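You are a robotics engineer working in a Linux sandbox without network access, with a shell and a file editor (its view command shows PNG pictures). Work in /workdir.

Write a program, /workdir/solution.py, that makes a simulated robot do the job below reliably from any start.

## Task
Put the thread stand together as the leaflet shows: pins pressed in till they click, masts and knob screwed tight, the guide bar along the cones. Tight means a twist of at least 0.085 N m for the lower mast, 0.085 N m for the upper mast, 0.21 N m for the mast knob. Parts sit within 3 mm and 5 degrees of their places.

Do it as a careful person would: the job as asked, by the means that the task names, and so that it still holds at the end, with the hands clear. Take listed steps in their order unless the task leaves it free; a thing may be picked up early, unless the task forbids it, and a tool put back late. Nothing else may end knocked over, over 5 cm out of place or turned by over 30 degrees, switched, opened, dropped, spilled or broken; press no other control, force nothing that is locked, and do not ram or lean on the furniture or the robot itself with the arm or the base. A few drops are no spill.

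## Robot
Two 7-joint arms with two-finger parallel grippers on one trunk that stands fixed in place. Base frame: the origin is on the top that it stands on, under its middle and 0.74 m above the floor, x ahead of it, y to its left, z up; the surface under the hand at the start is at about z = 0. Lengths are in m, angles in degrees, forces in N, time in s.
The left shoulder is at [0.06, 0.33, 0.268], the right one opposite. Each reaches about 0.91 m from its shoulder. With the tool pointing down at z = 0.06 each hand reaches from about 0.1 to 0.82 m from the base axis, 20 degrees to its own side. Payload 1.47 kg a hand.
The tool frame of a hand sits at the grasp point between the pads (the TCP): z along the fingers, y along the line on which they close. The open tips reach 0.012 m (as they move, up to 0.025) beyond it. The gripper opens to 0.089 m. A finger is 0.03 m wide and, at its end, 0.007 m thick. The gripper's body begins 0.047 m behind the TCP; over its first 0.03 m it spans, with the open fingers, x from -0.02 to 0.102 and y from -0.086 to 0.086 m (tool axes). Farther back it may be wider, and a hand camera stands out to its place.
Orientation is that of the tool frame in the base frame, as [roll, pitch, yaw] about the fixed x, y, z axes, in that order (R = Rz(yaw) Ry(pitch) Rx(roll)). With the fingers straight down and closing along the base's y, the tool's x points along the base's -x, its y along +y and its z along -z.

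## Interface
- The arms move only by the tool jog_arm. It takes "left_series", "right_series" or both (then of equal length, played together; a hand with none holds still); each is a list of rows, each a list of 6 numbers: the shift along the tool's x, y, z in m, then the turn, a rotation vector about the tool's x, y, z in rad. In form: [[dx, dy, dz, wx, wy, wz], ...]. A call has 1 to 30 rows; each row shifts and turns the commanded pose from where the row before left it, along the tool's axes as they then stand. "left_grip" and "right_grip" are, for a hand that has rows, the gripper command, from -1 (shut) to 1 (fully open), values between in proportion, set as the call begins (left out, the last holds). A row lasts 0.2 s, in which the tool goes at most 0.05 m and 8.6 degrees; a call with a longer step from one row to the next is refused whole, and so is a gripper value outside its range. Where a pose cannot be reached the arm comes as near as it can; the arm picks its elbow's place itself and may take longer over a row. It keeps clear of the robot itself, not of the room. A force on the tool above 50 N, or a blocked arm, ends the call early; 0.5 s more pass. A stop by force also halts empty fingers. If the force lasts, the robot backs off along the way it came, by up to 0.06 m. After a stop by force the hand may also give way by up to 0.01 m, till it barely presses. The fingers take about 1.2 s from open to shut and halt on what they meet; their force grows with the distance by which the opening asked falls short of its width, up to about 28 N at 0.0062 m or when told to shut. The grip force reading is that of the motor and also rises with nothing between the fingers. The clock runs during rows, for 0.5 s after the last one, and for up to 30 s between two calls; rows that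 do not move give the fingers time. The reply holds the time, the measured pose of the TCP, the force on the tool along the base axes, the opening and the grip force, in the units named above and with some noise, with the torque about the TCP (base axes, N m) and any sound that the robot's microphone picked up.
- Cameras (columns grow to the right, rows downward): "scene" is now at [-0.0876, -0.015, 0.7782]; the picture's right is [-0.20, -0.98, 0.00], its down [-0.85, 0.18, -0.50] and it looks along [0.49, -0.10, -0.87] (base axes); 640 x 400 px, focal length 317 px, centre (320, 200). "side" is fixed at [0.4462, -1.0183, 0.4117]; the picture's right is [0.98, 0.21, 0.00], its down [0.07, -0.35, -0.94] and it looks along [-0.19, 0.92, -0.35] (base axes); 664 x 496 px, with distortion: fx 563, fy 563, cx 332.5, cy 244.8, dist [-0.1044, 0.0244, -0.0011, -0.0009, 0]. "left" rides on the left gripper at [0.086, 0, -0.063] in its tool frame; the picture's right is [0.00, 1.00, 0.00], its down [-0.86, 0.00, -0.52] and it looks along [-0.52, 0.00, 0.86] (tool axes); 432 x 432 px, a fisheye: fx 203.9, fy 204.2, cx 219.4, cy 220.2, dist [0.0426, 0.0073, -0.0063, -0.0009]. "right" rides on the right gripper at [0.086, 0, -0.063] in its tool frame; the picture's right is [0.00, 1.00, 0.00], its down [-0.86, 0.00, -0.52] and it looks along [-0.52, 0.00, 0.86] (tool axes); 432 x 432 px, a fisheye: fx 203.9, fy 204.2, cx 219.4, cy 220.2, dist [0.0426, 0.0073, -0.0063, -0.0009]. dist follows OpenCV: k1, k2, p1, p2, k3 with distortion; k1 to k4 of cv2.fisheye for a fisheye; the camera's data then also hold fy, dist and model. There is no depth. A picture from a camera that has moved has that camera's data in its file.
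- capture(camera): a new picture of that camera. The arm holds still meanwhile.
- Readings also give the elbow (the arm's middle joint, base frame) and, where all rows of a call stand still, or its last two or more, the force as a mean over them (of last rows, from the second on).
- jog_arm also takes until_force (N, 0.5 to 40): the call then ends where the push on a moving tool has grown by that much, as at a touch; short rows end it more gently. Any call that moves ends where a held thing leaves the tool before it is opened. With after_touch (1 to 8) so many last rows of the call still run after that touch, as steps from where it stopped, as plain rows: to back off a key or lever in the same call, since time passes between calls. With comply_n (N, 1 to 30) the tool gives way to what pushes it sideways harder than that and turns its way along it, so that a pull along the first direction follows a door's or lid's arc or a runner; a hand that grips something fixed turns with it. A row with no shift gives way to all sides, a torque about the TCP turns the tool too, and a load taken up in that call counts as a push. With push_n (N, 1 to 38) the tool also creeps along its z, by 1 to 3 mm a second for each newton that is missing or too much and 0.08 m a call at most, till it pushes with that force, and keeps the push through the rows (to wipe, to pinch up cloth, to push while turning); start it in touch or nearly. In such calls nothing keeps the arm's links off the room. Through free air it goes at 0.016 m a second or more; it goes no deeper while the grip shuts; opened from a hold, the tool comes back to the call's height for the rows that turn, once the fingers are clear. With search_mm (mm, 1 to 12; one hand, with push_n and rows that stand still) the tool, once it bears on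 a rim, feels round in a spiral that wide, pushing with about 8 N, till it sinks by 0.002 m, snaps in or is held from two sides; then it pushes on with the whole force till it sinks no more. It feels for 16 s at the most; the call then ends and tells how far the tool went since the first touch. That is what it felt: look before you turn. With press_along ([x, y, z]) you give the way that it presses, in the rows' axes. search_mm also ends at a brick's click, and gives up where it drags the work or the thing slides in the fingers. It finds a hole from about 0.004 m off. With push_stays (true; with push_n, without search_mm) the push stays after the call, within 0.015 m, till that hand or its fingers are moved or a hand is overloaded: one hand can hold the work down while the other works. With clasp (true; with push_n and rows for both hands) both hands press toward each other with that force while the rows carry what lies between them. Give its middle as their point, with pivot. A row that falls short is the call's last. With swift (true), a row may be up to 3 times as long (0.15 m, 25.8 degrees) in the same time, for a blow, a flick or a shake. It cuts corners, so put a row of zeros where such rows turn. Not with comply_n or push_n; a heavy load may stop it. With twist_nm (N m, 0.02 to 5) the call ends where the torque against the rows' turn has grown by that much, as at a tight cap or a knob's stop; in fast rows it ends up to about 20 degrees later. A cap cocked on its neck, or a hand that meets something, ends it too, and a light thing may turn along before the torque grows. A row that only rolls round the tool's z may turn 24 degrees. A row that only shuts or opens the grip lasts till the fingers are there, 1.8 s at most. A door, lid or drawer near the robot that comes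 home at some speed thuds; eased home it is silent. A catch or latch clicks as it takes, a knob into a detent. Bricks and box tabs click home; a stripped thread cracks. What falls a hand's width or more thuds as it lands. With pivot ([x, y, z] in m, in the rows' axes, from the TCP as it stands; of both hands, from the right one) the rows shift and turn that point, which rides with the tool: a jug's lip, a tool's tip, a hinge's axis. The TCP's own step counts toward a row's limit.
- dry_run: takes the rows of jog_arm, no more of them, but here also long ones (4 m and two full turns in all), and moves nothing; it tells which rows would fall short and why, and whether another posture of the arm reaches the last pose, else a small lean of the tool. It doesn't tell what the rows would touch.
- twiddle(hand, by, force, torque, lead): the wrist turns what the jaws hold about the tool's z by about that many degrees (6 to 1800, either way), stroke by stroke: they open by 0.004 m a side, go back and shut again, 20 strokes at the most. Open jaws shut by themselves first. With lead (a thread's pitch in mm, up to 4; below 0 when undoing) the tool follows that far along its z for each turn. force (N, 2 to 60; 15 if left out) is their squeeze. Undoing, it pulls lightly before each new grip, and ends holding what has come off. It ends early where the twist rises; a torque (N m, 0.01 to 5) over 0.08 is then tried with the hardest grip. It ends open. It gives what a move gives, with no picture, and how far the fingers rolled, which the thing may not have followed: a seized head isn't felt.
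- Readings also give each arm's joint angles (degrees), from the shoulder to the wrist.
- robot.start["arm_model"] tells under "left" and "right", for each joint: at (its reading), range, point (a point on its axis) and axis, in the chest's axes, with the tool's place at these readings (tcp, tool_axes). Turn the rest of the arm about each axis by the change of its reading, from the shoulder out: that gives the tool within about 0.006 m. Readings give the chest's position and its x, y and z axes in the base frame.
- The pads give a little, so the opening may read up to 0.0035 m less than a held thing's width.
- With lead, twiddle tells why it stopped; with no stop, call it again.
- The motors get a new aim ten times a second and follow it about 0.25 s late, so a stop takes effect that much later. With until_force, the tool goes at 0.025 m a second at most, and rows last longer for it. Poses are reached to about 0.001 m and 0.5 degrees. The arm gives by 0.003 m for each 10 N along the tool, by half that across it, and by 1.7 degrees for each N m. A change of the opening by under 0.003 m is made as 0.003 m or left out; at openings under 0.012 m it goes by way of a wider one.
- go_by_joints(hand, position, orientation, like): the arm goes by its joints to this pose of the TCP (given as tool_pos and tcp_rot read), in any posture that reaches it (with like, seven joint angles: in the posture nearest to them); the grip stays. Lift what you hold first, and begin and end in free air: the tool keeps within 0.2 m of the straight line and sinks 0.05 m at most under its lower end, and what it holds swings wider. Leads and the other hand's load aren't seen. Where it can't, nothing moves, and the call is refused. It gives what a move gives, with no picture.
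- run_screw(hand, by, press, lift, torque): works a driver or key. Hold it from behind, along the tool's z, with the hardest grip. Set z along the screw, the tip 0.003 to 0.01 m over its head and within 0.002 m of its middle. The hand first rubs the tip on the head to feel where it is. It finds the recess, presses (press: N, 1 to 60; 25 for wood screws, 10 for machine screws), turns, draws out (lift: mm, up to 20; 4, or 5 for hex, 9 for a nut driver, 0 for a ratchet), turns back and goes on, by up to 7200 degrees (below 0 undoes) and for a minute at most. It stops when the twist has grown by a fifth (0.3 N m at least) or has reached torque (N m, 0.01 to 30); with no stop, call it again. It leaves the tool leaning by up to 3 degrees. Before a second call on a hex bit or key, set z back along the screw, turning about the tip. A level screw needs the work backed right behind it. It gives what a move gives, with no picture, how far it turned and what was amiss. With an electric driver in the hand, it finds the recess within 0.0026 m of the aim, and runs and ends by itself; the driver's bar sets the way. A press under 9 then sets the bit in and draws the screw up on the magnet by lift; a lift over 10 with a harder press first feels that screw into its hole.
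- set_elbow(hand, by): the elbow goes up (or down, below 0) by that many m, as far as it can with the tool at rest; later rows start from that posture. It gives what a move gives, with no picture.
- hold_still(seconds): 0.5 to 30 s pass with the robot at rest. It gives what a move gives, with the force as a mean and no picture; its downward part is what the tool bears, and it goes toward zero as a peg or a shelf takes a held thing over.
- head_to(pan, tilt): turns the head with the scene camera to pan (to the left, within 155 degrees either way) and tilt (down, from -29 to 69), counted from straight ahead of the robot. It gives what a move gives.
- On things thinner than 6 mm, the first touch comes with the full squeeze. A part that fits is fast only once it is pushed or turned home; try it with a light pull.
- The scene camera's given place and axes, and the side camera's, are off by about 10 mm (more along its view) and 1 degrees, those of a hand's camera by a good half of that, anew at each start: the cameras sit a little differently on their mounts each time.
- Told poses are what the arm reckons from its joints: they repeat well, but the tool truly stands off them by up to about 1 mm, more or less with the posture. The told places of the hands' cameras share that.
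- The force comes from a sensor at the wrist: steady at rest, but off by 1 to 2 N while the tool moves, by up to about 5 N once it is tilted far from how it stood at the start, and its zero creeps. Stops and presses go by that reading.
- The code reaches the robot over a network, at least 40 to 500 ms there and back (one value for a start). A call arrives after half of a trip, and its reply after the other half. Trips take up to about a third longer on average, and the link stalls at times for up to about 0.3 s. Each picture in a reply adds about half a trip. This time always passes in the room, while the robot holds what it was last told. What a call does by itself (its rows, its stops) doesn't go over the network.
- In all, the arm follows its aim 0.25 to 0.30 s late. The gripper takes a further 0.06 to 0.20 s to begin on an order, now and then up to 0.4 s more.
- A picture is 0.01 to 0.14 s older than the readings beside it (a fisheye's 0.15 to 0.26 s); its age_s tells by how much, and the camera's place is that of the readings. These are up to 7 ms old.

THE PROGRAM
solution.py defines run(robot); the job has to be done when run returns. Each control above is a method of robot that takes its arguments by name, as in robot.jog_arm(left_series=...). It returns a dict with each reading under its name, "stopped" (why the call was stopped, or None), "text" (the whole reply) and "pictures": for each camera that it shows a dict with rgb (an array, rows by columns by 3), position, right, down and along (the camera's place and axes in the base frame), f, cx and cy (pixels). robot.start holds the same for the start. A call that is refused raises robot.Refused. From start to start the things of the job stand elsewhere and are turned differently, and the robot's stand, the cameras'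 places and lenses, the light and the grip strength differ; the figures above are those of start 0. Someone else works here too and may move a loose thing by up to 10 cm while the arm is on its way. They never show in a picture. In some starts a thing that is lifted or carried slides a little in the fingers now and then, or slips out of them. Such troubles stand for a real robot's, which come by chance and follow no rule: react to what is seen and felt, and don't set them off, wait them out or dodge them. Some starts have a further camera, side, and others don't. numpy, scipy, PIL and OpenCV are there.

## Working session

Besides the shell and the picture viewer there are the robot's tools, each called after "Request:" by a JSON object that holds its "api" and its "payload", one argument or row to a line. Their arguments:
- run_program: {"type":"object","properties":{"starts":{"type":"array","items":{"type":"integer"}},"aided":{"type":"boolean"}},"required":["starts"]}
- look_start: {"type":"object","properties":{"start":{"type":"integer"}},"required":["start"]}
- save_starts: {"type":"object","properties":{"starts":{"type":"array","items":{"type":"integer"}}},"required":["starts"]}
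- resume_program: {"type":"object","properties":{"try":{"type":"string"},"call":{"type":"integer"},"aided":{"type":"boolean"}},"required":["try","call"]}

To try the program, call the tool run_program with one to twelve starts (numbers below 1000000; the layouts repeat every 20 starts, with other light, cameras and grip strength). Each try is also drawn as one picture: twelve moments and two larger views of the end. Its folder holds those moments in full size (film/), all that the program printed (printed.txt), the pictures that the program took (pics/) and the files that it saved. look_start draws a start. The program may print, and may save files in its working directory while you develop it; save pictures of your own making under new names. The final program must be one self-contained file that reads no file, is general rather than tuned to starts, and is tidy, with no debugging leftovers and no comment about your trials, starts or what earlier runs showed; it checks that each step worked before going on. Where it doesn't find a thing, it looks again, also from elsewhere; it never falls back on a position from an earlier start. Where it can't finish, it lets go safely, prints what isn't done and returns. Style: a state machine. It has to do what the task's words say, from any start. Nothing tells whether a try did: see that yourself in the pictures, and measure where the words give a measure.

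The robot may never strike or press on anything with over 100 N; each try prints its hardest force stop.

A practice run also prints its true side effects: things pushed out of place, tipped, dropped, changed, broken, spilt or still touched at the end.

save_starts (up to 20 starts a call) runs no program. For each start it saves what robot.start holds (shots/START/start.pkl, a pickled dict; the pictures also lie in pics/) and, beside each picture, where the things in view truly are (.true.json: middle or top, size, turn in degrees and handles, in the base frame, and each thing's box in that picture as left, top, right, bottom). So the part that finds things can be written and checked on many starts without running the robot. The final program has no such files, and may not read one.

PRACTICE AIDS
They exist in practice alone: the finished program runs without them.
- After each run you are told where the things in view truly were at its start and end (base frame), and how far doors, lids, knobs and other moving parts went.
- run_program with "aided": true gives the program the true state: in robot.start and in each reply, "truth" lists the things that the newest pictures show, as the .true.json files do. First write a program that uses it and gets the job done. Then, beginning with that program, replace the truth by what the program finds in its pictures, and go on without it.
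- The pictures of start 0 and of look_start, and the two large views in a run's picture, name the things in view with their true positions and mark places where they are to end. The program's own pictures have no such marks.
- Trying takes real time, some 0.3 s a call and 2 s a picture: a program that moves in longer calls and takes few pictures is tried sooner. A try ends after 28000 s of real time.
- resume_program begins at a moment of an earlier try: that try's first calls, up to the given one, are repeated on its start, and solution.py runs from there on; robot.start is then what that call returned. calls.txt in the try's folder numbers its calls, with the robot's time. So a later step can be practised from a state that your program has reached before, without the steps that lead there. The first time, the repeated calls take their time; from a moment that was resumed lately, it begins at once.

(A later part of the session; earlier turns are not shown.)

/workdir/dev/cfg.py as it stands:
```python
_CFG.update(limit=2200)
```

```bash
cd /workdir && cat src/45_plan.py src/50_cell.py
```

```text
# ---------------------------------------------------------------- planning grasps

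STAND = Kind("stud and ring", None, (Drum((20, 7), (33, 7), at=STUD), Drum((20, 44), (28, 44), at=RING)))
COLUMN = Kind("column", None, (Drum((0, 130), (20, 130)), Drum((20, 105), (300, 105))))
POST = Kind("head post", None, (Drum((0, 100), (700, 100)),))
EASEL = Kind("leaflet", None, (Box((-210, 210), (-120, 0), (0, 306)),))
UNSEEN = Kind("what has not been seen yet", None, (Box((-1000, 1000), (-1000, 1000), (0, 270)),))
RACK = Kind("pin rack", None, (Box((-35, 35), (-16, 16), (-10, 12)),))
RESTS = Kind("bar rests", None, (Box((-64, -52), (-21, 21), (-10, 0)), Box((52, 64), (-21, 21), (-10, 0))))
LEAFLET_GIVE = 0.006  # the leaflet slides away from a finger that grazes it


def clearance(points, obstacles, most=0.05):
    """The least distance of the points from the obstacles, if under `most`."""
    least = most
    for thing in obstacles:
        near = points[np.sum((points - thing.centre) ** 2, axis=1) < (thing.kind.size + least) ** 2]
        if len(near):
            least = min(least, float(thing.distance(near).min()) + LEAFLET_GIVE * (thing.kind is EASEL))
    return least


@dataclass(eq=False)
class Step:
    """One step of the leaflet.  Heights are those of the part's foot over the table."""
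    name: str
    kind: Kind
    place: np.ndarray  # in the base's frame
    meets: float  # where the part first meets what takes it
    rests: float  # where it rests once it is put on
    home: float  # where it ends, after pressing or screwing
    grips: tuple  # (x, z) in mm: points of the part for the middle of the pads
    torque: float = 0.0
    rolled: float = 0.0  # how far it has been screwed since it was put on
    part: Thing = None  # once the step is done

    @property
    def needs_force(self):
        return self.home < self.rests

    @property
    def slack(self):
        """How much higher than expected the part may seem to rest; a mast can slide in the fingers unseen."""
        return 0.04 if self.kind.thin else min(0.005, 0.6 * (self.meets - self.rests))

    def seat(self, base, height):
        return base @ frame(flat(self.place) + Z * height)

    def holds(self, thing, base):
        """Whether a thing stands in this place, though perhaps not home."""
        foot = apply(inverse(self.seat(base, self.rests)), thing.pose[:3, 3])
        askew = not thing.kind.round and abs(thing.pose[:3, 0] @ base[:3, 1]) > 0.06
        return gap(foot, 0 * Z) < 0.004 and self.home - self.rests - 0.006 < foot[2] < 0.005 and thing.tilt < 8 and not askew


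def leaflet_steps():
    sides = ("left", "middle", "right")
    return ([Step(f"{side} pin", PIN, hole, 0.020, 0.018, 0.008, ((0, 37),)) for side, hole in zip(sides, HOLES)]
            + [Step(f"{side} holder", HOLDER, hole, 0.093, 0.023, 0.023, ((0, 27), (0, 33))) for side, hole in zip(sides, HOLES)]
            + [Step("pincushion", CUSHION, RING, 0.028, 0.020, 0.020, ((0, 31), (0, 25))),
               Step("lower mast", LOWER_MAST, STUD, 0.033, 0.024, 0.020, ((0, 72), (0, 86)), torque=0.2)]
            + [Step(kind.name, kind, hole, 0.093, 0.026, 0.026, ((0, 58), (0, 72))) for kind, hole in zip(CONES, HOLES)]
            + [Step("upper mast", UPPER_MAST, STUD, 0.138, 0.125, 0.120, ((0, 58), (0, 70)), torque=0.2),
               Step("guide bar", BAR, STUD, 0.223, 0.205, 0.205, ((0, 11), (28, 11), (-28, 11), (86, 11), (-86, 11))),
               Step("knob", KNOB, STUD, 0.223, 0.219, 0.213, ((0, 21), (0, 12)), torque=0.27)])


@dataclass
class Grasp:
    """A way to hold a part."""
    pose: np.ndarray  # of the tool at the part
    hold: np.ndarray  # of the part in the tool frame
    width: float
    opening: float
    backoff: float  # along the tool, from where the finger tips are well clear of the part
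    cost: float

    @property
    def lean(self):
        return between(self.hold[:3, 2], -Z)

    def before(self, pose):
        return pose @ frame(-Z * self.backoff)

    def load(self, kind):
        """The points of the gripper and of the part in it, also as it hangs after a slide."""
        part = apply(self.hold, kind.skin[::7])
        return np.vstack([gripper_points(self.width), part, part + 0.02 * Z])


def grasp_at(part, rotation, point, supports):
    """The deepest grasp with the tool turned so and its pads aimed at a point of the part, or None."""
    kind = part.kind
    aim = apply(part.pose, point)
    local = (apply(part.pose, kind.skin) - aim) @ rotation
    lane = local[np.abs(local[:, 0]) < 0.016]
    width = 2 * np.abs(lane[np.abs(lane[:, 2]) < 0.017, 1]).max()
    opening = min(OPEN, width + 0.018)
    pads = np.vstack([gripper_points(width), gripper_points(opening)])
    pads = pads[pads[:, 2] > -0.02]
    pose = frame(aim - rotation[:, 2] * (tip_reach(width) - 0.018), rotation)
    for _ in range(2):
        pose = pose @ frame(Z * max(0.0, sunk(apply(pose, pads), supports) + 0.0015) / rotation[2, 2])
    hold = inverse(pose) @ part.pose
    local = apply(hold, kind.skin)
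    lane = local[np.abs(local[:, 0]) < 0.016]
    between_pads = lane[np.abs(lane[:, 2] - tip_reach(width) + 0.019) < 0.018]
    if not len(between_pads) or np.abs(between_pads[:, 1]).max() < 0.45 * width - 0.001:
        return None
    width = 2 * np.abs(between_pads[:, 1]).max()
    bearing_points = between_pads[np.abs(between_pads[:, 1]) > width / 2 - 0.001]
    bite = min(tip_reach(width) - bearing_points[:, 2].min(), 0.018)
    if bite < 0.003 or part.distance(apply(pose, gripper_points(width + 0.004))).min() < 0.001:
        return None
    backoff = tip_reach(opening) - lane[:, 2].min() + 0.03
    return Grasp(pose, hold, width, opening, backoff, 1.5 * (1 - bite / 0.018) ** 2 + 30 * abs(point[0]))


def grasps(step, part, supports, upright_only):
    """Ways to take the part, with the jaws closing across its axis and the tool leaning along it."""
    leans = (0,) if upright_only else (0, 20, 35, 50, 62, 76, 90, 120, 135, 150, 180)
    sides = range(0, 360, 15 if part.kind.round else 180)
    level = swing(part.pose[:3, 2], Z)
    spin = turn(Z, bearing(part.pose[:3, 2]) - bearing(level @ part.pose[:3, 0])) if part.lying else np.eye(3)
    for lean, about, (rank, (x, z)) in itertools.product({*leans, *np.negative(leans)}, sides, enumerate(step.grips)):
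        rotation = part.pose[:3, :3] @ spin @ turn(Z, about) @ turn(Y, lean) @ DOWN
        slant = between(rotation[:, 2], -Z)
        if slant < 66 and abs(rotation[2, 1]) < 0.55:
            grasp = grasp_at(part, rotation, np.array([x, 0, z]) / 1000, supports)
            if grasp:
                grasp.cost += (slant / 45) ** 2 + 0.3 * (lean != 0) + 0.1 * rank
                grasp.cost += 3.0 * (step.needs_force and lean != 0) + 6 * abs(rotation[2, 1]) * part.lying
                yield grasp


def crowding(grasp, pose, obstacles, supports):
    """The cost of bringing the tool to a pose along its axis; infinite if it would touch something."""
    hand = gripper_points(grasp.opening)
    if max(sunk(apply(pose, hand), supports), sunk(apply(pose, hand[hand[:, 2] < -0.04]), supports) + 0.007) > 0:
        return np.inf
    sweep = np.vstack([hand - Z * back for back in np.linspace(0, grasp.backoff, 4)])
    sweep = np.vstack([apply(pose, sweep), apply(shifted(pose, 0.04 * Z), hand), apply(shifted(pose, 0.08 * Z), hand)])
    room = clearance(sweep, obstacles, 0.014)
    return np.inf if room < 0.001 else 3.0 * (1 - room / 0.014) ** 2


def set_downs(grasp, kind, spot):
    """(tilt, tool pose) for the ways to stand or lay a held part on a level spot."""
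    lean = np.degrees(np.arctan2(-grasp.hold[0, 2], -grasp.hold[2, 2]))
    lying = [side * kind.lies_at for side in (-1, 1) if kind.round]
    for tilt in [0] * (kind is not PIN) + lying:
        slant = wrap(lean + tilt)
        for yaw in range(0, 360, 30) if abs(slant) < 66 else ():
            pose = frame(rotation=turn(Z, yaw) @ turn(Y, slant) @ DOWN)
            part = Thing(kind, pose @ grasp.hold)
            lowest = min(part.bottom, apply(pose, gripper_points(grasp.opening))[:, 2].min() - 0.001)
            if part.bottom - lowest < 0.006 * (tilt != 0) + 1e-6:
                yield abs(tilt), shifted(pose, spot - flat(part.centre) - Z * lowest)


def strain(arm, pose):
    """How awkward a pose is for an arm."""
    wrist = apply(pose, -0.25 * Z)
    near, far = gap(wrist, arm.foot), gap(pose[:3, 3], arm.foot)
    inward = max(0.0, (near - far) / 0.25) * ramp(near, 0.45, 0.7)
    across = min(gap(point, arm.foot * [1, -1, 1]) for point in (wrist, pose[:3, 3]))
    excesses = [(abs(arm.roll(pose)) - 70) / 55, (0.24 - near) / 0.05, (near - 0.45) / 0.2, (0.2 - far) / 0.06,
                (0.29 - across) / 0.05]
    return float(np.sum(np.maximum(excesses, 0.0) ** 2)) + 3 * inward


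def alike(a, b):
    """Whether two tool poses are much the same."""
    return np.linalg.norm(a[:3, 3] - b[:3, 3]) < 0.04 and np.sum(a[:3, :3] * b[:3, :3]) > 2.89


@dataclass
class Plan:
    """Which arm takes a part, how, and where its tool goes with it."""
    arm: Arm
    grasp: Grasp
    place: np.ndarray = None
    to_seat: bool = True  # else the part is only set down where it is easier to take


class Planner:
    """Finds the cheapest plan for a part.  Each test is made only once a plan is the cheapest left."""

    def __init__(self, table, step, part, ruled_out):
        self.table, self.step, self.part, self.ruled_out = table, step, part, list(ruled_out)
        self.obstacles = table.obstacles(but=part)
        self.in_place = step.holds(part, table.base)
        self.queue, self.count = [], itertools.count()

    def offer(self, cost, test, plan):
        if cost < np.inf:
            heapq.heappush(self.queue, (cost, next(self.count), test, plan))

    def best(self):
        table = self.table
        for grasp, arm in itertools.product(grasps(self.step, self.part, table.supports, self.in_place), table.arms):
            self.offer(grasp.cost + strain(arm, grasp.pose) + 1.5 * (arm not in table.out), self.take, Plan(arm, grasp))
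        while self.queue and len(self.ruled_out) < 120:
            cost, _, test, plan = heapq.heappop(self.queue)
            poses = [pose for pose in (plan.grasp.pose, plan.place) if pose is not None]
            if not any(arm is plan.arm and alike(pose, old) for arm, old in self.ruled_out for pose in poses):
                if test(cost, plan):
                    return plan
        raise Setback(f"there is no way to take the {self.part.kind.name}")

    def take(self, cost, plan):
        cost += crowding(plan.grasp, plan.grasp.pose, self.obstacles, self.table.supports)
        if self.in_place:
            self.offer(cost, self.reach, replace(plan, place=plan.grasp.pose))
            return
        self.offer(cost + 5.0, self.aside, plan)
        if plan.grasp.lean < 95:
            self.offer(cost, self.seat, plan)

    def offer_place(self, cost, plan):
        arm = plan.arm
        cost += (between(plan.place[:3, 2], -Z) / 45) ** 2 + abs(arm.roll(plan.place) - arm.roll(plan.grasp.pose)) / 400
        self.offer(cost + strain(arm, plan.place), self.put, plan)

    def seat(self, cost, plan):
        seat = self.step.seat(self.table.base, self.step.rests)
        for yaw in range(0, 360, 15 if self.part.kind.round else 180):
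            self.offer_place(cost, replace(plan, place=seat @ frame(rotation=turn(Z, yaw)) @ inverse(plan.grasp.hold)))

    @cached_property
    def lay_bys(self):
        return self.table.lay_bys(self.part)

    def aside(self, cost, plan):
        for more, spot in self.lay_bys:
            for tilt, place in set_downs(plan.grasp, self.part.kind, spot):
                if tilt < self.part.tilt - 45 or tilt < self.part.tilt + 45 and gap(spot, self.part.centre) > 0.06:
                    top = (place @ plan.grasp.hold)[:3, 2]
                    awkward = min(between(top, flat(arm.foot - spot)) + 200 * gap(arm.foot, spot) for arm in self.table.arms)
                    self.offer_place(cost + more + (tilt > 0) * (1 + awkward / 100), replace(plan, place=place, to_seat=False))

    def put(self, cost, plan):
        self.offer(cost + crowding(plan.grasp, plan.place, self.obstacles, self.table.supports), self.reach, plan)

    def reach(self, cost, plan):
        table, arm, grasp = self.table, plan.arm, plan.grasp
        table.make_room(arm)
        there = table.free_way(arm, grasp.before(grasp.pose)) + [grasp.pose]
        onward = table.way(arm, grasp.pose, shifted(plan.place, 0.06 * Z), grasp.load(self.part.kind), self.part)
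        if table.allows(arm, there + onward + [plan.place], self.part):
            return True
        self.ruled_out.append((arm, plan.place if table.allows(arm, there, self.part) else grasp.pose))
        return False
# ---------------------------------------------------------------- the table and the moves over it

LIKELY, SURE = 0.33, 0.43  # strict scores at which a thing may be there, and at which the search for it ends
THERE = 0.4  # the plain score that bears out a thing where it is expected
CLOSE, HIGH = 0.165, 0.26  # heights of the tool for a look
CRUISE = 0.135  # over every loose part


class Table:
    """What is known to stand on the table, and the moves and looks that keep clear of it."""

    def __init__(self, robot):
        self.robot = robot
        readings = dict(robot.start)
        self.arms = [Arm(robot, name, readings) for name in ("right", "left")]
        self.out = list(self.arms)  # the arms that are not parked
        self.robot_parts = [Thing(COLUMN, frame(arm.foot)) for arm in self.arms] + [Thing(POST, frame(-0.03 * X))]
        self.base = np.eye(4)
        self.leaflet = Thing(UNSEEN, np.eye(4))
        self.boards, self.racks, self.loose, self.fitted = [], [], [], []
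        self.missed = []  # sightings at which the fingers found nothing
        self.suspected = []  # a lost part may have fallen onto its seat
        self.first_views = []  # from before anything was moved

    @property
    def supports(self):
        return [Thing(SLAB, self.base)] + self.boards

    def obstacles(self, but=None):
        things = ([self.leaflet, Thing(STAND, self.base)] + self.robot_parts + self.racks + self.loose + self.fitted
                  + self.suspected)
        return [thing for thing in things if thing is not but]

    def lay_bys(self, part):
        """(cost, point) for some level spots between the robot and the leaflet with room for a part."""
        obstacles, patch = self.obstacles(but=part), np.vstack([Drum.RING * (part.kind.size + 0.008), 0 * Z])
        spots = []
        for x, y in itertools.product(np.arange(-0.38, 0.39, 0.02), np.arange(-0.12, 0.21, 0.02)):
            spot = apply(self.base, (x, y, 0.0))
            levels = ground(spot + patch, self.supports)
            if spot[0] > 0.12 and np.ptp(levels) == 0 and levels[0] < BASE_TOP:
                spot[2] = levels[0]
                room = clearance(spot[None] + 0.01 * Z, obstacles, 0.2) - part.kind.size
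                ease = min(abs(gap(spot, arm.foot) - 0.34) for arm in self.arms)
                if room > 0.015:
                    spots.append((2 - 20 * min(room, 0.1) + 6 * ease + gap(spot, part.centre), spot))
        kept = []
        for cost, spot in sorted(spots, key=lambda entry: entry[0]):
            if all(gap(spot, other) > 0.08 for _, other in kept):
                kept.append((cost, spot))
        return kept[:4]

    # -- moving

    def in_the_way(self, but):
        """The obstacles that the robot does not avoid by itself."""
        return [thing for thing in self.obstacles(but) if thing not in self.robot_parts]

    def allows(self, arm, goals, but=None):
        """Whether an arm can go through these goals with its forearm clear of everything."""
        forearm = arm.forearm(goals)
        room = min(clearance(forearm, self.in_the_way(but), FOREARM), forearm[:, 2].min() - BASE_TOP)
        return room >= FOREARM and arm.reaches(goals)

    def way(self, arm, start, goal, points, but=None):
        """Waypoints for the tool, with these points riding on it, that pass over everything between."""
        near = step_between(start, goal)
        if np.linalg.norm(near[:3]) < 0.02 and np.linalg.norm(near[3:]) < 0.2:
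            return [goal]
        obstacles = self.in_the_way(but)
        for floor in (CRUISE, 0.16, 0.2, 0.25, 0.3):
            up, over = (shifted(pose, Z * max(0.0, floor - apply(pose, points)[:, 2].min())) for pose in (start, goal))
            swept = np.vstack([apply(pose, points) for pose in arm.route([over], 0.02, 12, up)])
            if clearance(swept, obstacles, 0.015) >= 0.015 and swept[:, 2].min() > floor - 0.02:
                break
        return [up, over, goal]

    def free_way(self, arm, goal):
        return self.way(arm, arm.pose, goal, arm.bulk)

    def park(self, arm):
        for angle in (55, 35, 75):
            way = self.free_way(arm, arm.facing(arm.foot + 0.3 * heading(angle * arm.side) + 0.33 * Z, 0))
            if arm.reaches(way):
                break
        arm.move(*way, exact=False)
        if (arm.askew or not alike(arm.pose, way[-1])) and arm.pose[2, 3] > 0.25:
            arm.straighten(way[-1])
        self.out.remove(arm)

    def make_room(self, arm):
        """Parks the other arm."""
        for other in [other for other in self.out if other is not arm]:
            self.park(other)

    def go(self, arm, way, **options):
        self.make_room(arm)
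        self.out = [arm]
        arm.move(*way, rest=2, **options)

    # -- looking

    def look_at(self, arm, point, roll):
        """A view from about this point, or None if the arm cannot get there."""
        self.make_room(arm)
        outward = flat(point - arm.foot)
        for push, lift in itertools.product((0.0, 0.06), (0.0, 0.05, 0.12)):
            pose = arm.facing(point + unit(outward) * (max(0.0, 0.2 - gap(point, arm.foot)) + push) + lift * Z, roll)
            points = apply(pose, arm.bulk)
            if clearance(points, self.obstacles()) > 0.02 and points[:, 2].min() > CRUISE:
                way = self.free_way(arm, pose)
                if self.allows(arm, way):
                    self.go(arm, way, opening=None if len(arm.cargo) else OPEN, exact=False)
                    return arm.look()
        return None

    def look_round(self, arm, shots):
        """Views for (point, roll) pairs, taken in the order that is nearest for the wrist."""
        if abs(shots[-1][1] - arm.roll(arm.pose)) < abs(shots[0][1] - arm.roll(arm.pose)):
            shots = shots[::-1]
        return [view for view in (self.look_at(arm, *shot) for shot in shots) if view]

    def views_of(self, point, height, arm=None):
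        """Views of a spot from three sides, by the arm that is best placed."""
        arms = sorted(self.arms, key=lambda arm: abs(gap(point, arm.foot) - 0.33) - 0.08 * (arm in self.out))
        views = []
        for arm in [arm] if arm else arms:
            if len(views) < 2:
                views += self.look_round(arm, [(flat(point) + Z * height, roll) for roll in (-100, 0, 100)])
        return views

    def overview(self):
        """Finds the base and the leaflet, roughly, with the head camera."""
        for head in (None, (0, 62), (-25, 55), (25, 55), (0, 45)):
            if head:
                self.robot.head_to(pan=head[0], tilt=head[1])
            view = View(self.robot.capture(camera="scene")["pictures"]["scene"])
            base = spot_base(view)
            if base is not None:
                view.correct(np.eye(4), colour_cast([view], base))
                sheet = spot_flat(LEAFLET, [view], apply(base, -0.28 * Y), 0.3, turns(base, 30, 30))
                if sheet:
                    self.base, self.leaflet = base, Thing(EASEL, sheet.pose)
                    return
        raise Setback("the base and the leaflet are not in sight")

    def calibrate(self, arm):
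        """Calibrates an arm's camera on the base; returns the base's pose and the views."""
        centre, views = flat(self.base[:3, 3]), []
        for rolls in ((-105, -35, 35, 105), (70, 0, -70)):
            views += self.look_round(arm, [(centre - 0.03 * heading(bearing(centre - arm.foot) + roll) + Z * z, roll)
                                           for roll, z in zip(rolls, itertools.cycle((0.22, 0.165)))])
            if len(views) > 2:
                base, mount, share = calibrate(views, self.base)
                if share > 0.65:
                    arm.mount, arm.tint = mount, colour_cast(views, base)
                    for view in views:
                        view.correct(arm.mount, arm.tint)
                    return base, views
        raise Setback(f"the {arm.name} camera does not make out the base")

    def place_leaflet(self, views):
        sheet = refine(Thing(LEAFLET, self.leaflet.pose), views, [0.02, 0.02, 0, 0, 0, 3], reaches=(16, 12, 8, 5, 2, 2))
        if sheet.score > 0.4:
            self.leaflet = Thing(EASEL, sheet.pose)

    def mask(self, view, things):
        for thing in things:
            view.blank(apply(thing.pose, thing.kind.corners))
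        return view

    def base_stands(self, view):
        """Whether a view shows the base where it is thought to be."""
        slab = Thing(SLAB, self.base)
        score, share = agreement(slab, self.mask(view, self.fitted))
        return not share or score > max(0.6, refine(slab, [view], [0.003, 0.003, 0, 0, 0, 1]).score - 0.1)

    def find_base(self, arm):
        """Finds the base anew, with what is on it."""
        views = self.views_of(self.base[:3, 3], 0.24, arm)
        slab = spot_flat(SLAB, views, self.base[:3, 3], 0.3, turns(self.base, 45))
        if slab is None:
            raise Setback("the base is not in sight")
        for reaches in (None, (3, 2, 2)):
            if reaches:
                slab = refine(slab, [self.mask(view, self.fitted) for view in views], [0.002, 0.002, 0, 0, 0, 1], reaches=reaches)
            for thing in self.fitted:
                thing.pose = slab.pose @ inverse(self.base) @ thing.pose
            self.base = slab.pose

    def could_be(self, thing):
        """Whether there is room for a thing where it seems to be."""
        sideways, ahead, _ = apply(inverse(self.leaflet.pose), flat(thing.centre))
        if abs(sideways) < 0.21 and -0.14 < ahead < 0:
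            return False
        if sum(other.kind is thing.kind and gap(other.centre, thing.centre) < 0.015 for other in self.missed) > 1:
            return False
        core = thing.centre + (apply(thing.pose, thing.kind.corners[::5]) - thing.centre) * 0.4
        others = self.robot_parts + self.fitted + self.loose
        return all(np.mean(other.distance(core) < 0.002) < 0.3 for other in others
                   if gap(other.centre, thing.centre) < other.kind.size + thing.kind.size)

    def spot(self, kind, views, centre, reach, tilts):
        """Likely things of a kind round a spot that are not known yet, the best first."""
        rough = [thing for tilt in tilts for thing in search(
            kind, views, centre, reach, kind.perch if kind.perch and not tilt else 0.004, [tilt], self.could_be)]
        if reach < 0.3:
            rough += search(kind, views, centre, reach, 0.004 if kind is BAR else BASE_TOP, tilts, self.could_be)
        found = [settle(thing, views, self.supports, (4, 2, 2) if kind.thin else (8, 4, 2, 2)) for thing in rough]
        found += [settle(lengthwise(thing, views), views, self.supports)
                  for thing in distinct(found, 0.01)[:5] if kind is BAR or kind.thin and thing.lying]
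        found = list(filter(self.could_be, found))
        for thing in found:
            if kind.thin and thing.lying:  # edges and shadows can look like a fallen rod, but were there before
                before = sorted(self.first_views, key=lambda view: gap(view.eye, thing.centre))[:4]
                thing.score -= max(0.0, verdict(thing, before, strict=True) - 0.25)
        return [thing for thing in distinct(found, 0.025) if thing.score > LIKELY]

    def survey(self):
        """Calibrates both cameras and notes what lies on either side of the base."""
        for arm in self.arms[::-1]:
            self.park(arm)
        self.overview()
        views, bases = [], []
        for arm, spots in zip(self.arms, (((-0.24, -0.03), (-0.38, -0.1)), ((0.24, -0.05), (0.34, 0.05)))):
            base, more = self.calibrate(arm)
            if not bases:
                self.leaflet.pose = shifted(self.leaflet.pose, base[:3, 3] - self.base[:3, 3])
            self.base, bases, views = base, bases + [base], views + more
            self.place_leaflet(views)
            near, far = (apply(self.base, (*spot, 0.2)) for spot in spots)
            views += self.look_round(arm, [(near, roll) for roll in (-100, 0, 100)])
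            views += self.look_round(arm, [(far + 0.04 * Z, roll) for roll in (-60, 60)])
        self.base, self.first_views = bases[0] @ twisted(step_between(*bases) / 2), views
        self.place_leaflet(views)
        for side, board, kinds in ((1, PIN_BOARD, (HOLDER, CUSHION, PIN)),
                                   (-1, CONE_BOARD, (*CONES, BAR, UPPER_MAST, KNOB, LOWER_MAST))):
            centre = apply(self.base, (0.3 * side, -0.03, 0))
            nearest = sorted(views, key=lambda view: gap(view.eye, centre))[:7]
            self.boards += filter(None, [spot_flat(board, nearest, centre, 0.25, turns(self.base, 10))])
            for kind in kinds:
                found = self.spot(kind, nearest, centre, 0.3, kind.tilts[:1 if kind.thin else None])
                self.loose += found[:3 if kind in (PIN, HOLDER) else 1]
        self.racks = ([Thing(RACK, frame(pin.pose[:3, 3], self.base[:3, :3])) for pin in self.loose if pin.kind is PIN]
                      + [Thing(RESTS, bar.pose) for bar in self.loose if bar.kind is BAR])

    def study(self, step, point, height):
        """Looks at a spot from three sides; returns the likely new parts for the step there, the best first."""
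        views = self.views_of(point, height)
        found = self.spot(step.kind, views, point, height * 0.95, step.kind.tilts) if views else []
        seated = Thing(step.kind, step.seat(self.base, step.rests))
        if views and gap(point, seated.centre) < 0.6 * height:
            seated = refine(seated, views, [0.001, 0.001, 0.003, 0.5, 0.5, 3.0], reaches=(4, 2, 2))
            seated.score = verdict(seated, views, strict=True)
            if seated.score > max([SURE - 0.05] + [thing.score - 0.1 for thing in found]):
                return [seated]
        return found

    def hunt(self, step, point, height):
        """Looks for a step's part round a point first, then all over the table; returns it, or None."""
        spots = [apply(self.base, (x, y, 0)) for x in (-0.5, -0.25, 0.0, 0.25, 0.5) for y in (-0.15, 0.1)]
        tried, best = [], None
        for spot, height in [(point, height)] + [(spot, HIGH) for spot in sorted(spots, key=lambda p: gap(p, point))]:
            for thing in self.study(step, spot, height)[:2]:
                if any(gap(thing.centre, centre) < 0.03 for centre in tried):
                    continue
                tried.append(thing.centre)
                close = height == CLOSE and gap(thing.centre, spot) < 0.08
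                found = [thing] if close else self.study(step, thing.centre, CLOSE)[:1]
                best = max(filter(None, [best, *found]), key=lambda thing: thing.score, default=None)
                if best and best.score > SURE:
                    return best
        return best
```

```bash
cd /workdir && cat src/40_arm.py; cat dev/spy.py; cat dev/lg.sh
```

```text
# ---------------------------------------------------------------- the arms

OPEN = 0.089
STILL = np.zeros(6)
FOREARM = 0.065  # radius round the line from the elbow to the wrist
FINGER = ((16, 0, 7, 0, 6), (16, 0, 15, 6, 44), (16, 5, 28, 44, 54), (16, 5, 38, 54, 66), (8, 10, 43, 61, 100))
HOUSING = (Box((-22, 22), (-50, 50), (-80, -47)), Box((-32, 32), (-54, 54), (-115, -80)),
           Box((-39, 39), (-50, 50), (-180, -115)), Box((-55, 55), (-55, 55), (-310, -180)),
           Box((72, 112), (-16, 16), (-100, -58)), Box((36, 80), (-7, 7), (-130, -90)))


class Setback(Exception):
    """Something did not go as planned."""


class Overload(Setback):
    """The force on the tool passed the robot's limit."""


class OutOfReach(Setback):
    """The arm did not get where it was sent."""


MISHAPS = {"left the tool": Setback, "passed its limit": Overload, "blocked": OutOfReach}


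def tip_reach(opening):
    """How far the finger tips lie beyond the TCP."""
    return float(np.sqrt(0.055 ** 2 - (opening / 2 - 0.009) ** 2) - 0.030)


def fingers(opening):
    half, tip = opening * 500, tip_reach(opening) * 1000
    return [Box((-x, x), (side * (half + inner), side * (half + outer)), (tip - back, tip - front))
            for side in (-1, 1) for x, inner, outer, front, back in FINGER]


@cache
def hull_points(opening_mm):
    """Points all over the gripper and the wrist, in the tool frame."""
    return np.vstack([box.skin(0.009) for box in fingers(opening_mm / 1000)]
                     + [box.skin(step) for box, step in zip(HOUSING, (0.011, 0.02, 0.03, 0.04, 0.016, 0.02))])


def gripper_points(opening):
    return hull_points(round(opening * 1000))


class Arm:
    """One arm with its gripper and hand camera."""

    def __init__(self, robot, name, readings):
        self.robot, self.name, self.readings = robot, name, readings
        self.model = robot.start["arm_model"][name]
        self.foot = flat(self.model["point"][0])
        self.sense = np.sign(self.model["axis"][6][2])
        self.side = np.sign(self.foot[1])
        self.mount, self.tint = np.eye(4), 1.0
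        self.cargo = np.zeros((0, 3))  # points of what it holds, in the tool frame
        self.heard = ""

    def reading(self, key):
        return self.readings[f"{self.name}_{key}"]

    @property
    def pose(self):
        return frame(self.reading("tool_pos"), Rotation.from_euler("xyz", self.reading("tcp_rot"), True).as_matrix())

    @property
    def bulk(self):
        """The points that ride on the tool."""
        return self.cargo if len(self.cargo) else gripper_points(OPEN)

    @property
    def opening(self):
        return float(np.clip(self.reading("grip_width"), 0.0, OPEN))

    @property
    def askew(self):
        """Whether the elbow has wandered to the side, as it does over many moves."""
        return abs(self.reading("joint angles")[2]) > 30

    def facing(self, position, roll):
        """A pose with the fingers down and the camera turned by `roll` from pointing away from the arm's foot."""
        return frame(position, tool_rotation(bearing(position - self.foot) + roll))

    def roll(self, pose):
        return wrap(tool_yaw(pose[:3, :3]) - bearing(pose[:3, 3] - self.foot))

    def route(self, goals, shift=0.04, angle=7.5, start=None):
        """Poses through the goals that go round the arm's foot and never wind the wrist past its stop."""
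        poses = [self.pose if start is None else start]
        wrist = self.sense * self.reading("joint angles")[6] if start is None else 0.0
        roll = wrist + wrap(self.roll(poses[0]) - wrist)
        for goal in goals:
            start = poses[-1]
            a, b = start[:3, 3] - self.foot, goal[:3, 3] - self.foot
            change = self.roll(goal) - roll
            if abs(wrap(change)) < 30:
                change = wrap(change)
            yaw, turned = bearing(a) + roll, change + wrap(bearing(b) - bearing(a))
            least = min(0.24, gap(a, 0 * Z), gap(b, 0 * Z))
            count = max(1.0, np.linalg.norm(b - a) / shift, np.hypot(turned, between(start[:3, 2], goal[:3, 2])) / angle)
            for t in np.linspace(0, 1, int(np.ceil(count)) + 1)[1:]:
                p = a + t * (b - a)
                p[:2] *= max(1.0, least / gap(p, 0 * Z))
                along = unit(start[:3, 2] + t * (goal[:3, 2] - start[:3, 2]))
                poses.append(frame(self.foot + p, tool_rotation(yaw + t * turned, along)))
            roll += change
        return poses

    def joints(self, angles):
        """The points and the axes of the joints, and the tool's pose, at these joint angles."""
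        model, points, axes = self.model, [], []
        link = frame(self.readings["chest position"], np.transpose(self.readings["chest axes"]))
        for point, axis, change in zip(np.array(model["point"]), model["axis"], angles - model["at"]):
            points.append(apply(link, point))
            axes.append(link[:3, :3] @ axis)
            link = link @ frame(point, turn(axis, change)) @ frame(-point)
        return np.array(points), np.array(axes), link @ frame(model["tcp"], np.transpose(model["tool_axes"]))

    def forearm(self, goals):
        """The points that the forearm and the wrist pass as the joints follow the goals with the least turning."""
        angles, passed = np.array(self.reading("joint angles")), []
        for pose in self.route(goals):
            for _ in range(2):
                points, axes, tool = self.joints(angles)
                rates = np.hstack([np.cross(axes, tool[:3, 3] - points), axes]).T
                miss = step_between(tool, pose).reshape(2, 3) @ tool[:3, :3].T
                angles += np.degrees(np.linalg.lstsq(rates, miss.ravel(), rcond=0.01)[0])
            passed += [*np.linspace(points[3], points[4], 10), points[4] + 0.03 * axes[5], points[4] - 0.03 * axes[5]]
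        return np.array(passed)

    def reaches(self, goals):
        for coarseness in (1, 2, 4):
            poses = self.route(goals, 0.08 * coarseness, 25 * coarseness)
            if len(poses) <= 31:
                break
        rows = [step_between(a, b).tolist() for a, b in zip(poses, poses[1:])]
        try:
            return "fall short" not in self.robot.dry_run(**{f"{self.name}_series": rows})["text"]
        except self.robot.Refused:
            return False

    def jog(self, rows, opening=None, **options):
        options[f"{self.name}_series"] = [row.tolist() for row in rows]
        if opening is not None:
            options[f"{self.name}_grip"] = float(np.clip(2 * opening / OPEN - 1, -1, 1))
        reply = self.robot.jog_arm(**options)
        self.readings.update(reply)
        self.heard += str(reply.get("heard"))
        stop = reply["stopped"] or ""
        for words, mishap in MISHAPS.items():
            if words in stop:
                raise mishap(stop)
        if stop and not options.keys() & {"until_force", "search_mm"}:
            raise Setback(stop)

    def move(self, *goals, opening=None, rest=0, exact=True):
        """Goes through the goals, then stands still for `rest` rows."""
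        for _ in range(3):
            poses, rows = self.route(goals), []
            for a, b in zip(poses, poses[1:]):
                whole = step_between(a, b)
                parts = int(max(np.linalg.norm(whole[:3]) / 0.048, np.linalg.norm(whole[3:]) / 0.145))
                for left in range(parts + 1, 0, -1):
                    rows.append(step_between(a, b) / left)
                    a = a @ twisted(rows[-1])
            rows += [STILL] * rest
            for first in range(0, len(rows), 30):
                self.jog(rows[first:first + 30], opening)
                opening = None
            miss, goals = step_between(self.pose, goals[-1]), goals[-1:]
            if not exact or np.linalg.norm(miss[:3]) < 0.003 and np.linalg.norm(miss[3:]) < 0.02:
                return
            if np.linalg.norm(miss[:3]) > 0.02 or np.linalg.norm(miss[3:]) > 0.1:
                break
        raise OutOfReach(f"the {self.name} arm fell short")

    def straighten(self, pose):
        """Goes by the joints to a pose in free air, with the elbow over the line from the foot to the hand."""
        first = np.sign(self.model["axis"][0][2]) * bearing(pose[:3, 3] - self.foot)
        with suppress(self.robot.Refused):
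            self.readings.update(self.robot.go_by_joints(
                hand=self.name, position=pose[:3, 3].tolist(), like=[float(first), -35, 0, 130, 0, 85, 0],
                orientation=Rotation.from_matrix(pose[:3, :3]).as_euler("xyz", True).tolist()))

    def feel(self, goal, force):
        """Creeps to the goal unless it meets something; returns the distance left."""
        whole = step_between(self.pose, goal)
        length = max(float(np.linalg.norm(whole[:3])), 1e-4)
        marks = np.r_[np.arange(0, length - 0.014, max(0.005, length / 20)), np.arange(max(0, length - 0.012), length, 0.002), length]
        start = self.pose
        poses = [start @ twisted(whole * mark / length) for mark in marks]
        self.jog([step_between(a, b) for a, b in zip(poses, poses[1:])], until_force=force)
        return float(np.linalg.norm(step_between(self.pose, goal)[:3]))

    def seek(self, radius_mm, force):
        """Feels round for the hole under what it holds and pushes that down."""
        self.jog([STILL] * 5, search_mm=radius_mm, push_n=force, press_along=(-Z @ self.pose[:3, :3]).tolist())

    def press(self, force):
        """Pushes along the tool with this force, circling a little so that nothing jams."""
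        circle = [0.001 * np.sin(np.radians(angle / 4)) * heading(angle) for angle in range(0, 721, 45)]
        with suppress(Overload):
            self.jog([np.r_[step, 0, 0, 0] for step in np.diff(circle, axis=0)], push_n=force)

    def screw(self, torque):
        """Turns what it holds clockwise for a while; returns how far, and whether it is tight."""
        reply = self.robot.twiddle(hand=self.name, by=1800, force=25, torque=torque, lead=1)
        self.readings.update(reply)
        return reply["fingers rolled"], "torque asked" in str(reply["stopped"])

    def grip(self, opening):
        self.jog([STILL], opening)

    def look(self):
        view = View(self.robot.capture(camera=self.name)["pictures"][self.name], self.mount, self.tint)
        for box in fingers(self.opening) + [HOUSING[0], Box((-22, 22), (-70, 70), (-80, -50))]:
            view.blank(apply(self.pose, box.skin(0.02)))
        return view
import pickle as _pk, time as _tm, traceback as _tb
_run = run
_CFG = dict(stop_after=None, survey_only=False)
try: exec(open('/workdir/dev/cfg.py').read())
except FileNotFoundError: pass
def run(robot):
    log = open('log.txt', 'w'); rec = dict(pics=[], states=[]); t0 = _tm.time(); S = dict(clock=0., truth=robot.start.get('truth'), state='')
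    def P(*a): print('%6.1f' % S['clock'], *a, file=log, flush=True)
    mm = lambda v: np.round(np.asarray(v, float) * 1000, 1).tolist()
    names = {'pin': 'cone pin', 'holder': 'cone holder', 'pincushion': 'stand pincushion', 'knob': 'mast knob'}
    def versus(th):
        nm = names.get(th.kind.name, 'quilting thread cone' if 'cone' in th.kind.name else th.kind.name)
        c = [t for t in (S['truth'] or []) if t['name'] == nm]
        s = '%s %.2f at %s tilt %.0f' % (th.kind.name, th.score, mm(th.centre), th.tilt)
        if c:
            t = min(c, key=lambda t: np.linalg.norm(th.centre - t['centre'])); s += ' ERR %s truetilt %s' % (mm(th.centre - t['centre']), t['tilt'])
        return s
    if 'arm_model' not in robot.start: robot.start['arm_model'] = _pk.load(open('/workdir/shots/0/start.pkl', 'rb'))['arm_model']
    rec['ck'] = {}; rec['start'] = {k: v for k, v in robot.start.items() if k not in ('pictures', 'truth')}; rec['joints'] = []
    _CFG.update(S=S, rec=rec)
    class Proxy:
        start = robot.start; Refused = robot.Refused
        def __getattr__(s, name):
            def call(**k):
                try: r = getattr(robot, name)(**k)
                except robot.Refused as e: P('   REFUSED', name, str(e)[:200]); S['n'] = S.get('n', 0) + 1; raise
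                S['clock'] = r.get('clock') or S['clock']; S['n'] = S.get('n', 0) + 1
                if name == 'jog_arm': rec['joints'].append((S['clock'], r['left_joint angles'], r['right_joint angles']))
                if name == 'capture':
                    S['truth'] = r.get('truth') or S['truth']; p = dict(r['pictures'][k['camera']]); arm = [a for a in job.table.arms if a.name == k['camera']]
                    p.update(cam=k['camera'], truth=r.get('truth'), state=S['state'], step=job.step and job.step.name, clock=S['clock'])
                    if arm: p.update(tool=arm[0].pose, opening=arm[0].opening, hold=job.grasp and job.grasp.hold.copy(), part=job.part and job.part.pose.copy(), base=job.table.base, loose=[(t.kind.name, t.pose) for t in job.table.loose], fitted=[(t.kind.name, t.pose) for t in job.table.fitted])
                    rec['pics'].append(p); P('   pic', len(rec['pics']) - 1, k['camera'], 'call', S['n'])
                elif name == 'dry_run':
                    if 'fall short' in r['text']: P('   dry:', r['text'][:150].replace('hand would fall short', '').replace('\n', ' '))
                else:
                    h = k.get('hand') or ('left' if 'left_series' in k else 'right'); o = {a: (b if not isinstance(b, list) else len(b)) for a, b in k.items() if a != 'hand'}
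                    if name == 'go_by_joints': P('   GBJ', rec['joints'][-1][1 if h == 'left' else 2], '->', r[h + '_joint angles'])
                    x = {a[:12]: str(b).replace('stopped in ','').replace(' hand)',')').replace('the force on the tool changed by as much as was asked','touch').split('; the comm')[0][:90] for a, b in r.items() if not (a.startswith(('left', 'right', 'chest', 'head', 'stopped in', 'stops so')) or a in ('text', 'clock', 'truth', 'pictures')) and b is not None}
                    if name != 'head_to' and (x or len(o) > 1) and (x or S['state'] not in ('survey', 'find')): P('   ', name[:3], h[0], ' '.join('%s=%s' % (a.split('_')[-1], round(b, 2)) for a, b in o.items()), '->', mm(r[h + '_tool_pos']), 'F', r[h + '_force'], 'w', r[h + '_grip_width'], 'q7', r[h + '_joint angles'][6], x or '', ('foot %.1f' % (1000 * (frame(r[h + '_tool_pos'], Rotation.from_euler('xyz', r[h + '_tcp_rot'], True).as_matrix()) @ job.grasp.hold)[2, 3])) if job.holding else '')
                return r
            return call
    job = Job(Proxy())
    def hook(name):
        f = getattr(job, name)
        def g():
            S['state'] = name; t = _tm.process_time()
            if S['clock'] > _CFG.get('limit', 1e9): return State.STOP
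            if name in ('next', 'find'):
                T = job.table; pl = lambda L: [(x.kind.name, x.pose, x.score) for x in L]
                rec['ck'][S.get('n', 0)] = dict(state=name, base=T.base, leaflet=T.leaflet.pose, boards=pl(T.boards), racks=pl(T.racks), loose=pl([x for x in T.loose if name == 'next' or x is not job.part]), done=[bool(x.part) for x in job.steps], rolled=[x.rolled for x in job.steps], cal=[(a.mount, a.tint) for a in T.arms], out=[a.name for a in T.out], last=job.last_seen, readings={k: v for k, v in T.arms[0].readings.items() if k not in ('pictures', 'truth')})
            if name in _CFG.get('before', {}): _CFG['before'][name](job, P)
            P(name.upper(), job.step.name if job.step else '', 'call', S.get('n', 0))
            try: r = f()
            except Setback as e: P('  SETBACK', e); S.setdefault('sb', []).append('%s/%s: %s' % (job.step and job.step.name, name, 'DROP' if 'left the tool' in str(e) else str(e)[-24:])); raise
            if name == 'survey':
                P('  base', mm(job.table.base[:2, 3]), round(bearing(job.table.base[:3, 0]), 2), 'boards', [(round(b.score, 2), mm(apply(inverse(job.table.base), b.centre)[:2])) for b in job.table.boards]); rec['base'] = job.table.base; rec['boards'] = [b.pose for b in job.table.boards]
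                S['truth'] = list({(t['name'], tuple(t['centre'])): t for p in rec['pics'] for t in p['truth'] or []}.values())
                for th in job.table.loose: P('  ', versus(th))
                if _CFG['survey_only']: return State.STOP
            if name == 'locate': P('  base', mm(job.table.base[:2, 3]), round(bearing(job.table.base[:3, 0]), 2))
            if name == 'find' and r is not State.STOP: P('  found', versus(job.part))
            if name == 'plan': P('  ' + ('ASIDE ' if not job.to_seat else '') + 'plan %s lean %.0f slant %.0f roll %.0f->%.0f w %.1f cost %.2f cpu %.1f' % (job.arm.name, job.grasp.lean, between(job.grasp.pose[:3, 2], -Z), job.arm.roll(job.grasp.pose), job.arm.roll(job.place), job.grasp.width * 1000, job.grasp.cost, _tm.process_time() - t))
            if name == 'next' and job.step and job.step.name == _CFG['stop_after']: return State.STOP
            return r
        setattr(job, name, g)
    for st in State:
        if st is not State.STOP: hook(st.name.lower())
    _refine = globals()['refine']
    def spy_refine(th, views, *a, **k):
        r = _refine(th, views, *a, **k)
        import sys
        if sys._getframe(1).f_code.co_name in ('bring', 'check', 'review', 'sight', 'inspect'): P('   fit:', versus(r), 'moved', mm(r.centre - th.centre))
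        return r
    globals()['refine'] = spy_refine
    try:
        if 'resume' in _CFG:
            R = _pk.load(open('/workdir/runs/%s/rec.pkl' % _CFG['resume'][0], 'rb')); c = R['ck'][_CFG['resume'][1]]; S['n'] = _CFG['resume'][1]
            robot.start['arm_model'] = R['start']['arm_model']; T = job.table = Table(job.robot); T.arms[0].readings.update(c['readings'])
            K = {k.name: k for k in (PIN, HOLDER, CUSHION, LOWER_MAST, UPPER_MAST, *CONES, BAR, KNOB, RACK, RESTS)}
            T.base = rec['base'] = c['base']; T.leaflet = Thing(EASEL, c['leaflet']); T.boards = [Thing(k, b[1]) for k, b in zip((PIN_BOARD, CONE_BOARD), c['boards'])]; rec['boards'] = [b.pose for b in T.boards]
            T.racks, T.loose = ([Thing(K[n], p, sc) for n, p, sc in c[key]] for key in ('racks', 'loose')); T.out = [a for a in T.arms if a.name in c['out']]
            for a, (m, t) in zip(T.arms, c['cal']): a.mount, a.tint = m, t
            for st, d, ro in zip(job.steps, c['done'], c['rolled']):
                st.rolled = ro
                if d: st.part = Thing(st.kind, st.seat(T.base, st.home)); T.fitted.append(st.part)
            def first():
                if c['state'] == 'next': return State.NEXT
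                job.next(); job.part = None; job.last_seen = c['last']; return State.FIND
            job.survey = first
        if 'script' in _CFG: _CFG['script'](job, P)
        else: job.run()
    except Exception: P(_tb.format_exc()); print(_tb.format_exc()[-400:])
    finally:
        rec['cal'] = {a.name: (rec.get('base'), a.mount, a.tint) for a in job.table.arms}; rec['leaflet'] = job.table.leaflet.pose
        rgb = [p.pop('rgb', None) for p in rec['pics']]
        for i in range(0, len(rgb), 40): _pk.dump(rgb[i:i + 40], open('rgb%02d.pkl' % (i // 40), 'wb'))
        _pk.dump(rec, open('rec.pkl', 'wb')); print('sim %.0f real %.0f cpu %.0f' % (S['clock'], _tm.time() - t0, _tm.process_time()), '; '.join(S.get('sb', [])[:8]))
#!/bin/bash
# lg.sh RUN FROM_PATTERN N : compact log
sed -n "/$2/,\$p" /workdir/runs/$1/log.txt | grep -v "pic \|dry:\|grip=1.0" | sed "s/, 'stops so far': '[^']*'//; s/{'stops so far': '[^']*'}//; s/series=/r/; s/ q7 [-0-9.]*//; s/  */ /g; s/'//g; s/, /,/g; s/it sank and bears again,or is held from two sides/sank/" | cut -c1-${4:-170} | head -${3:-60}
```

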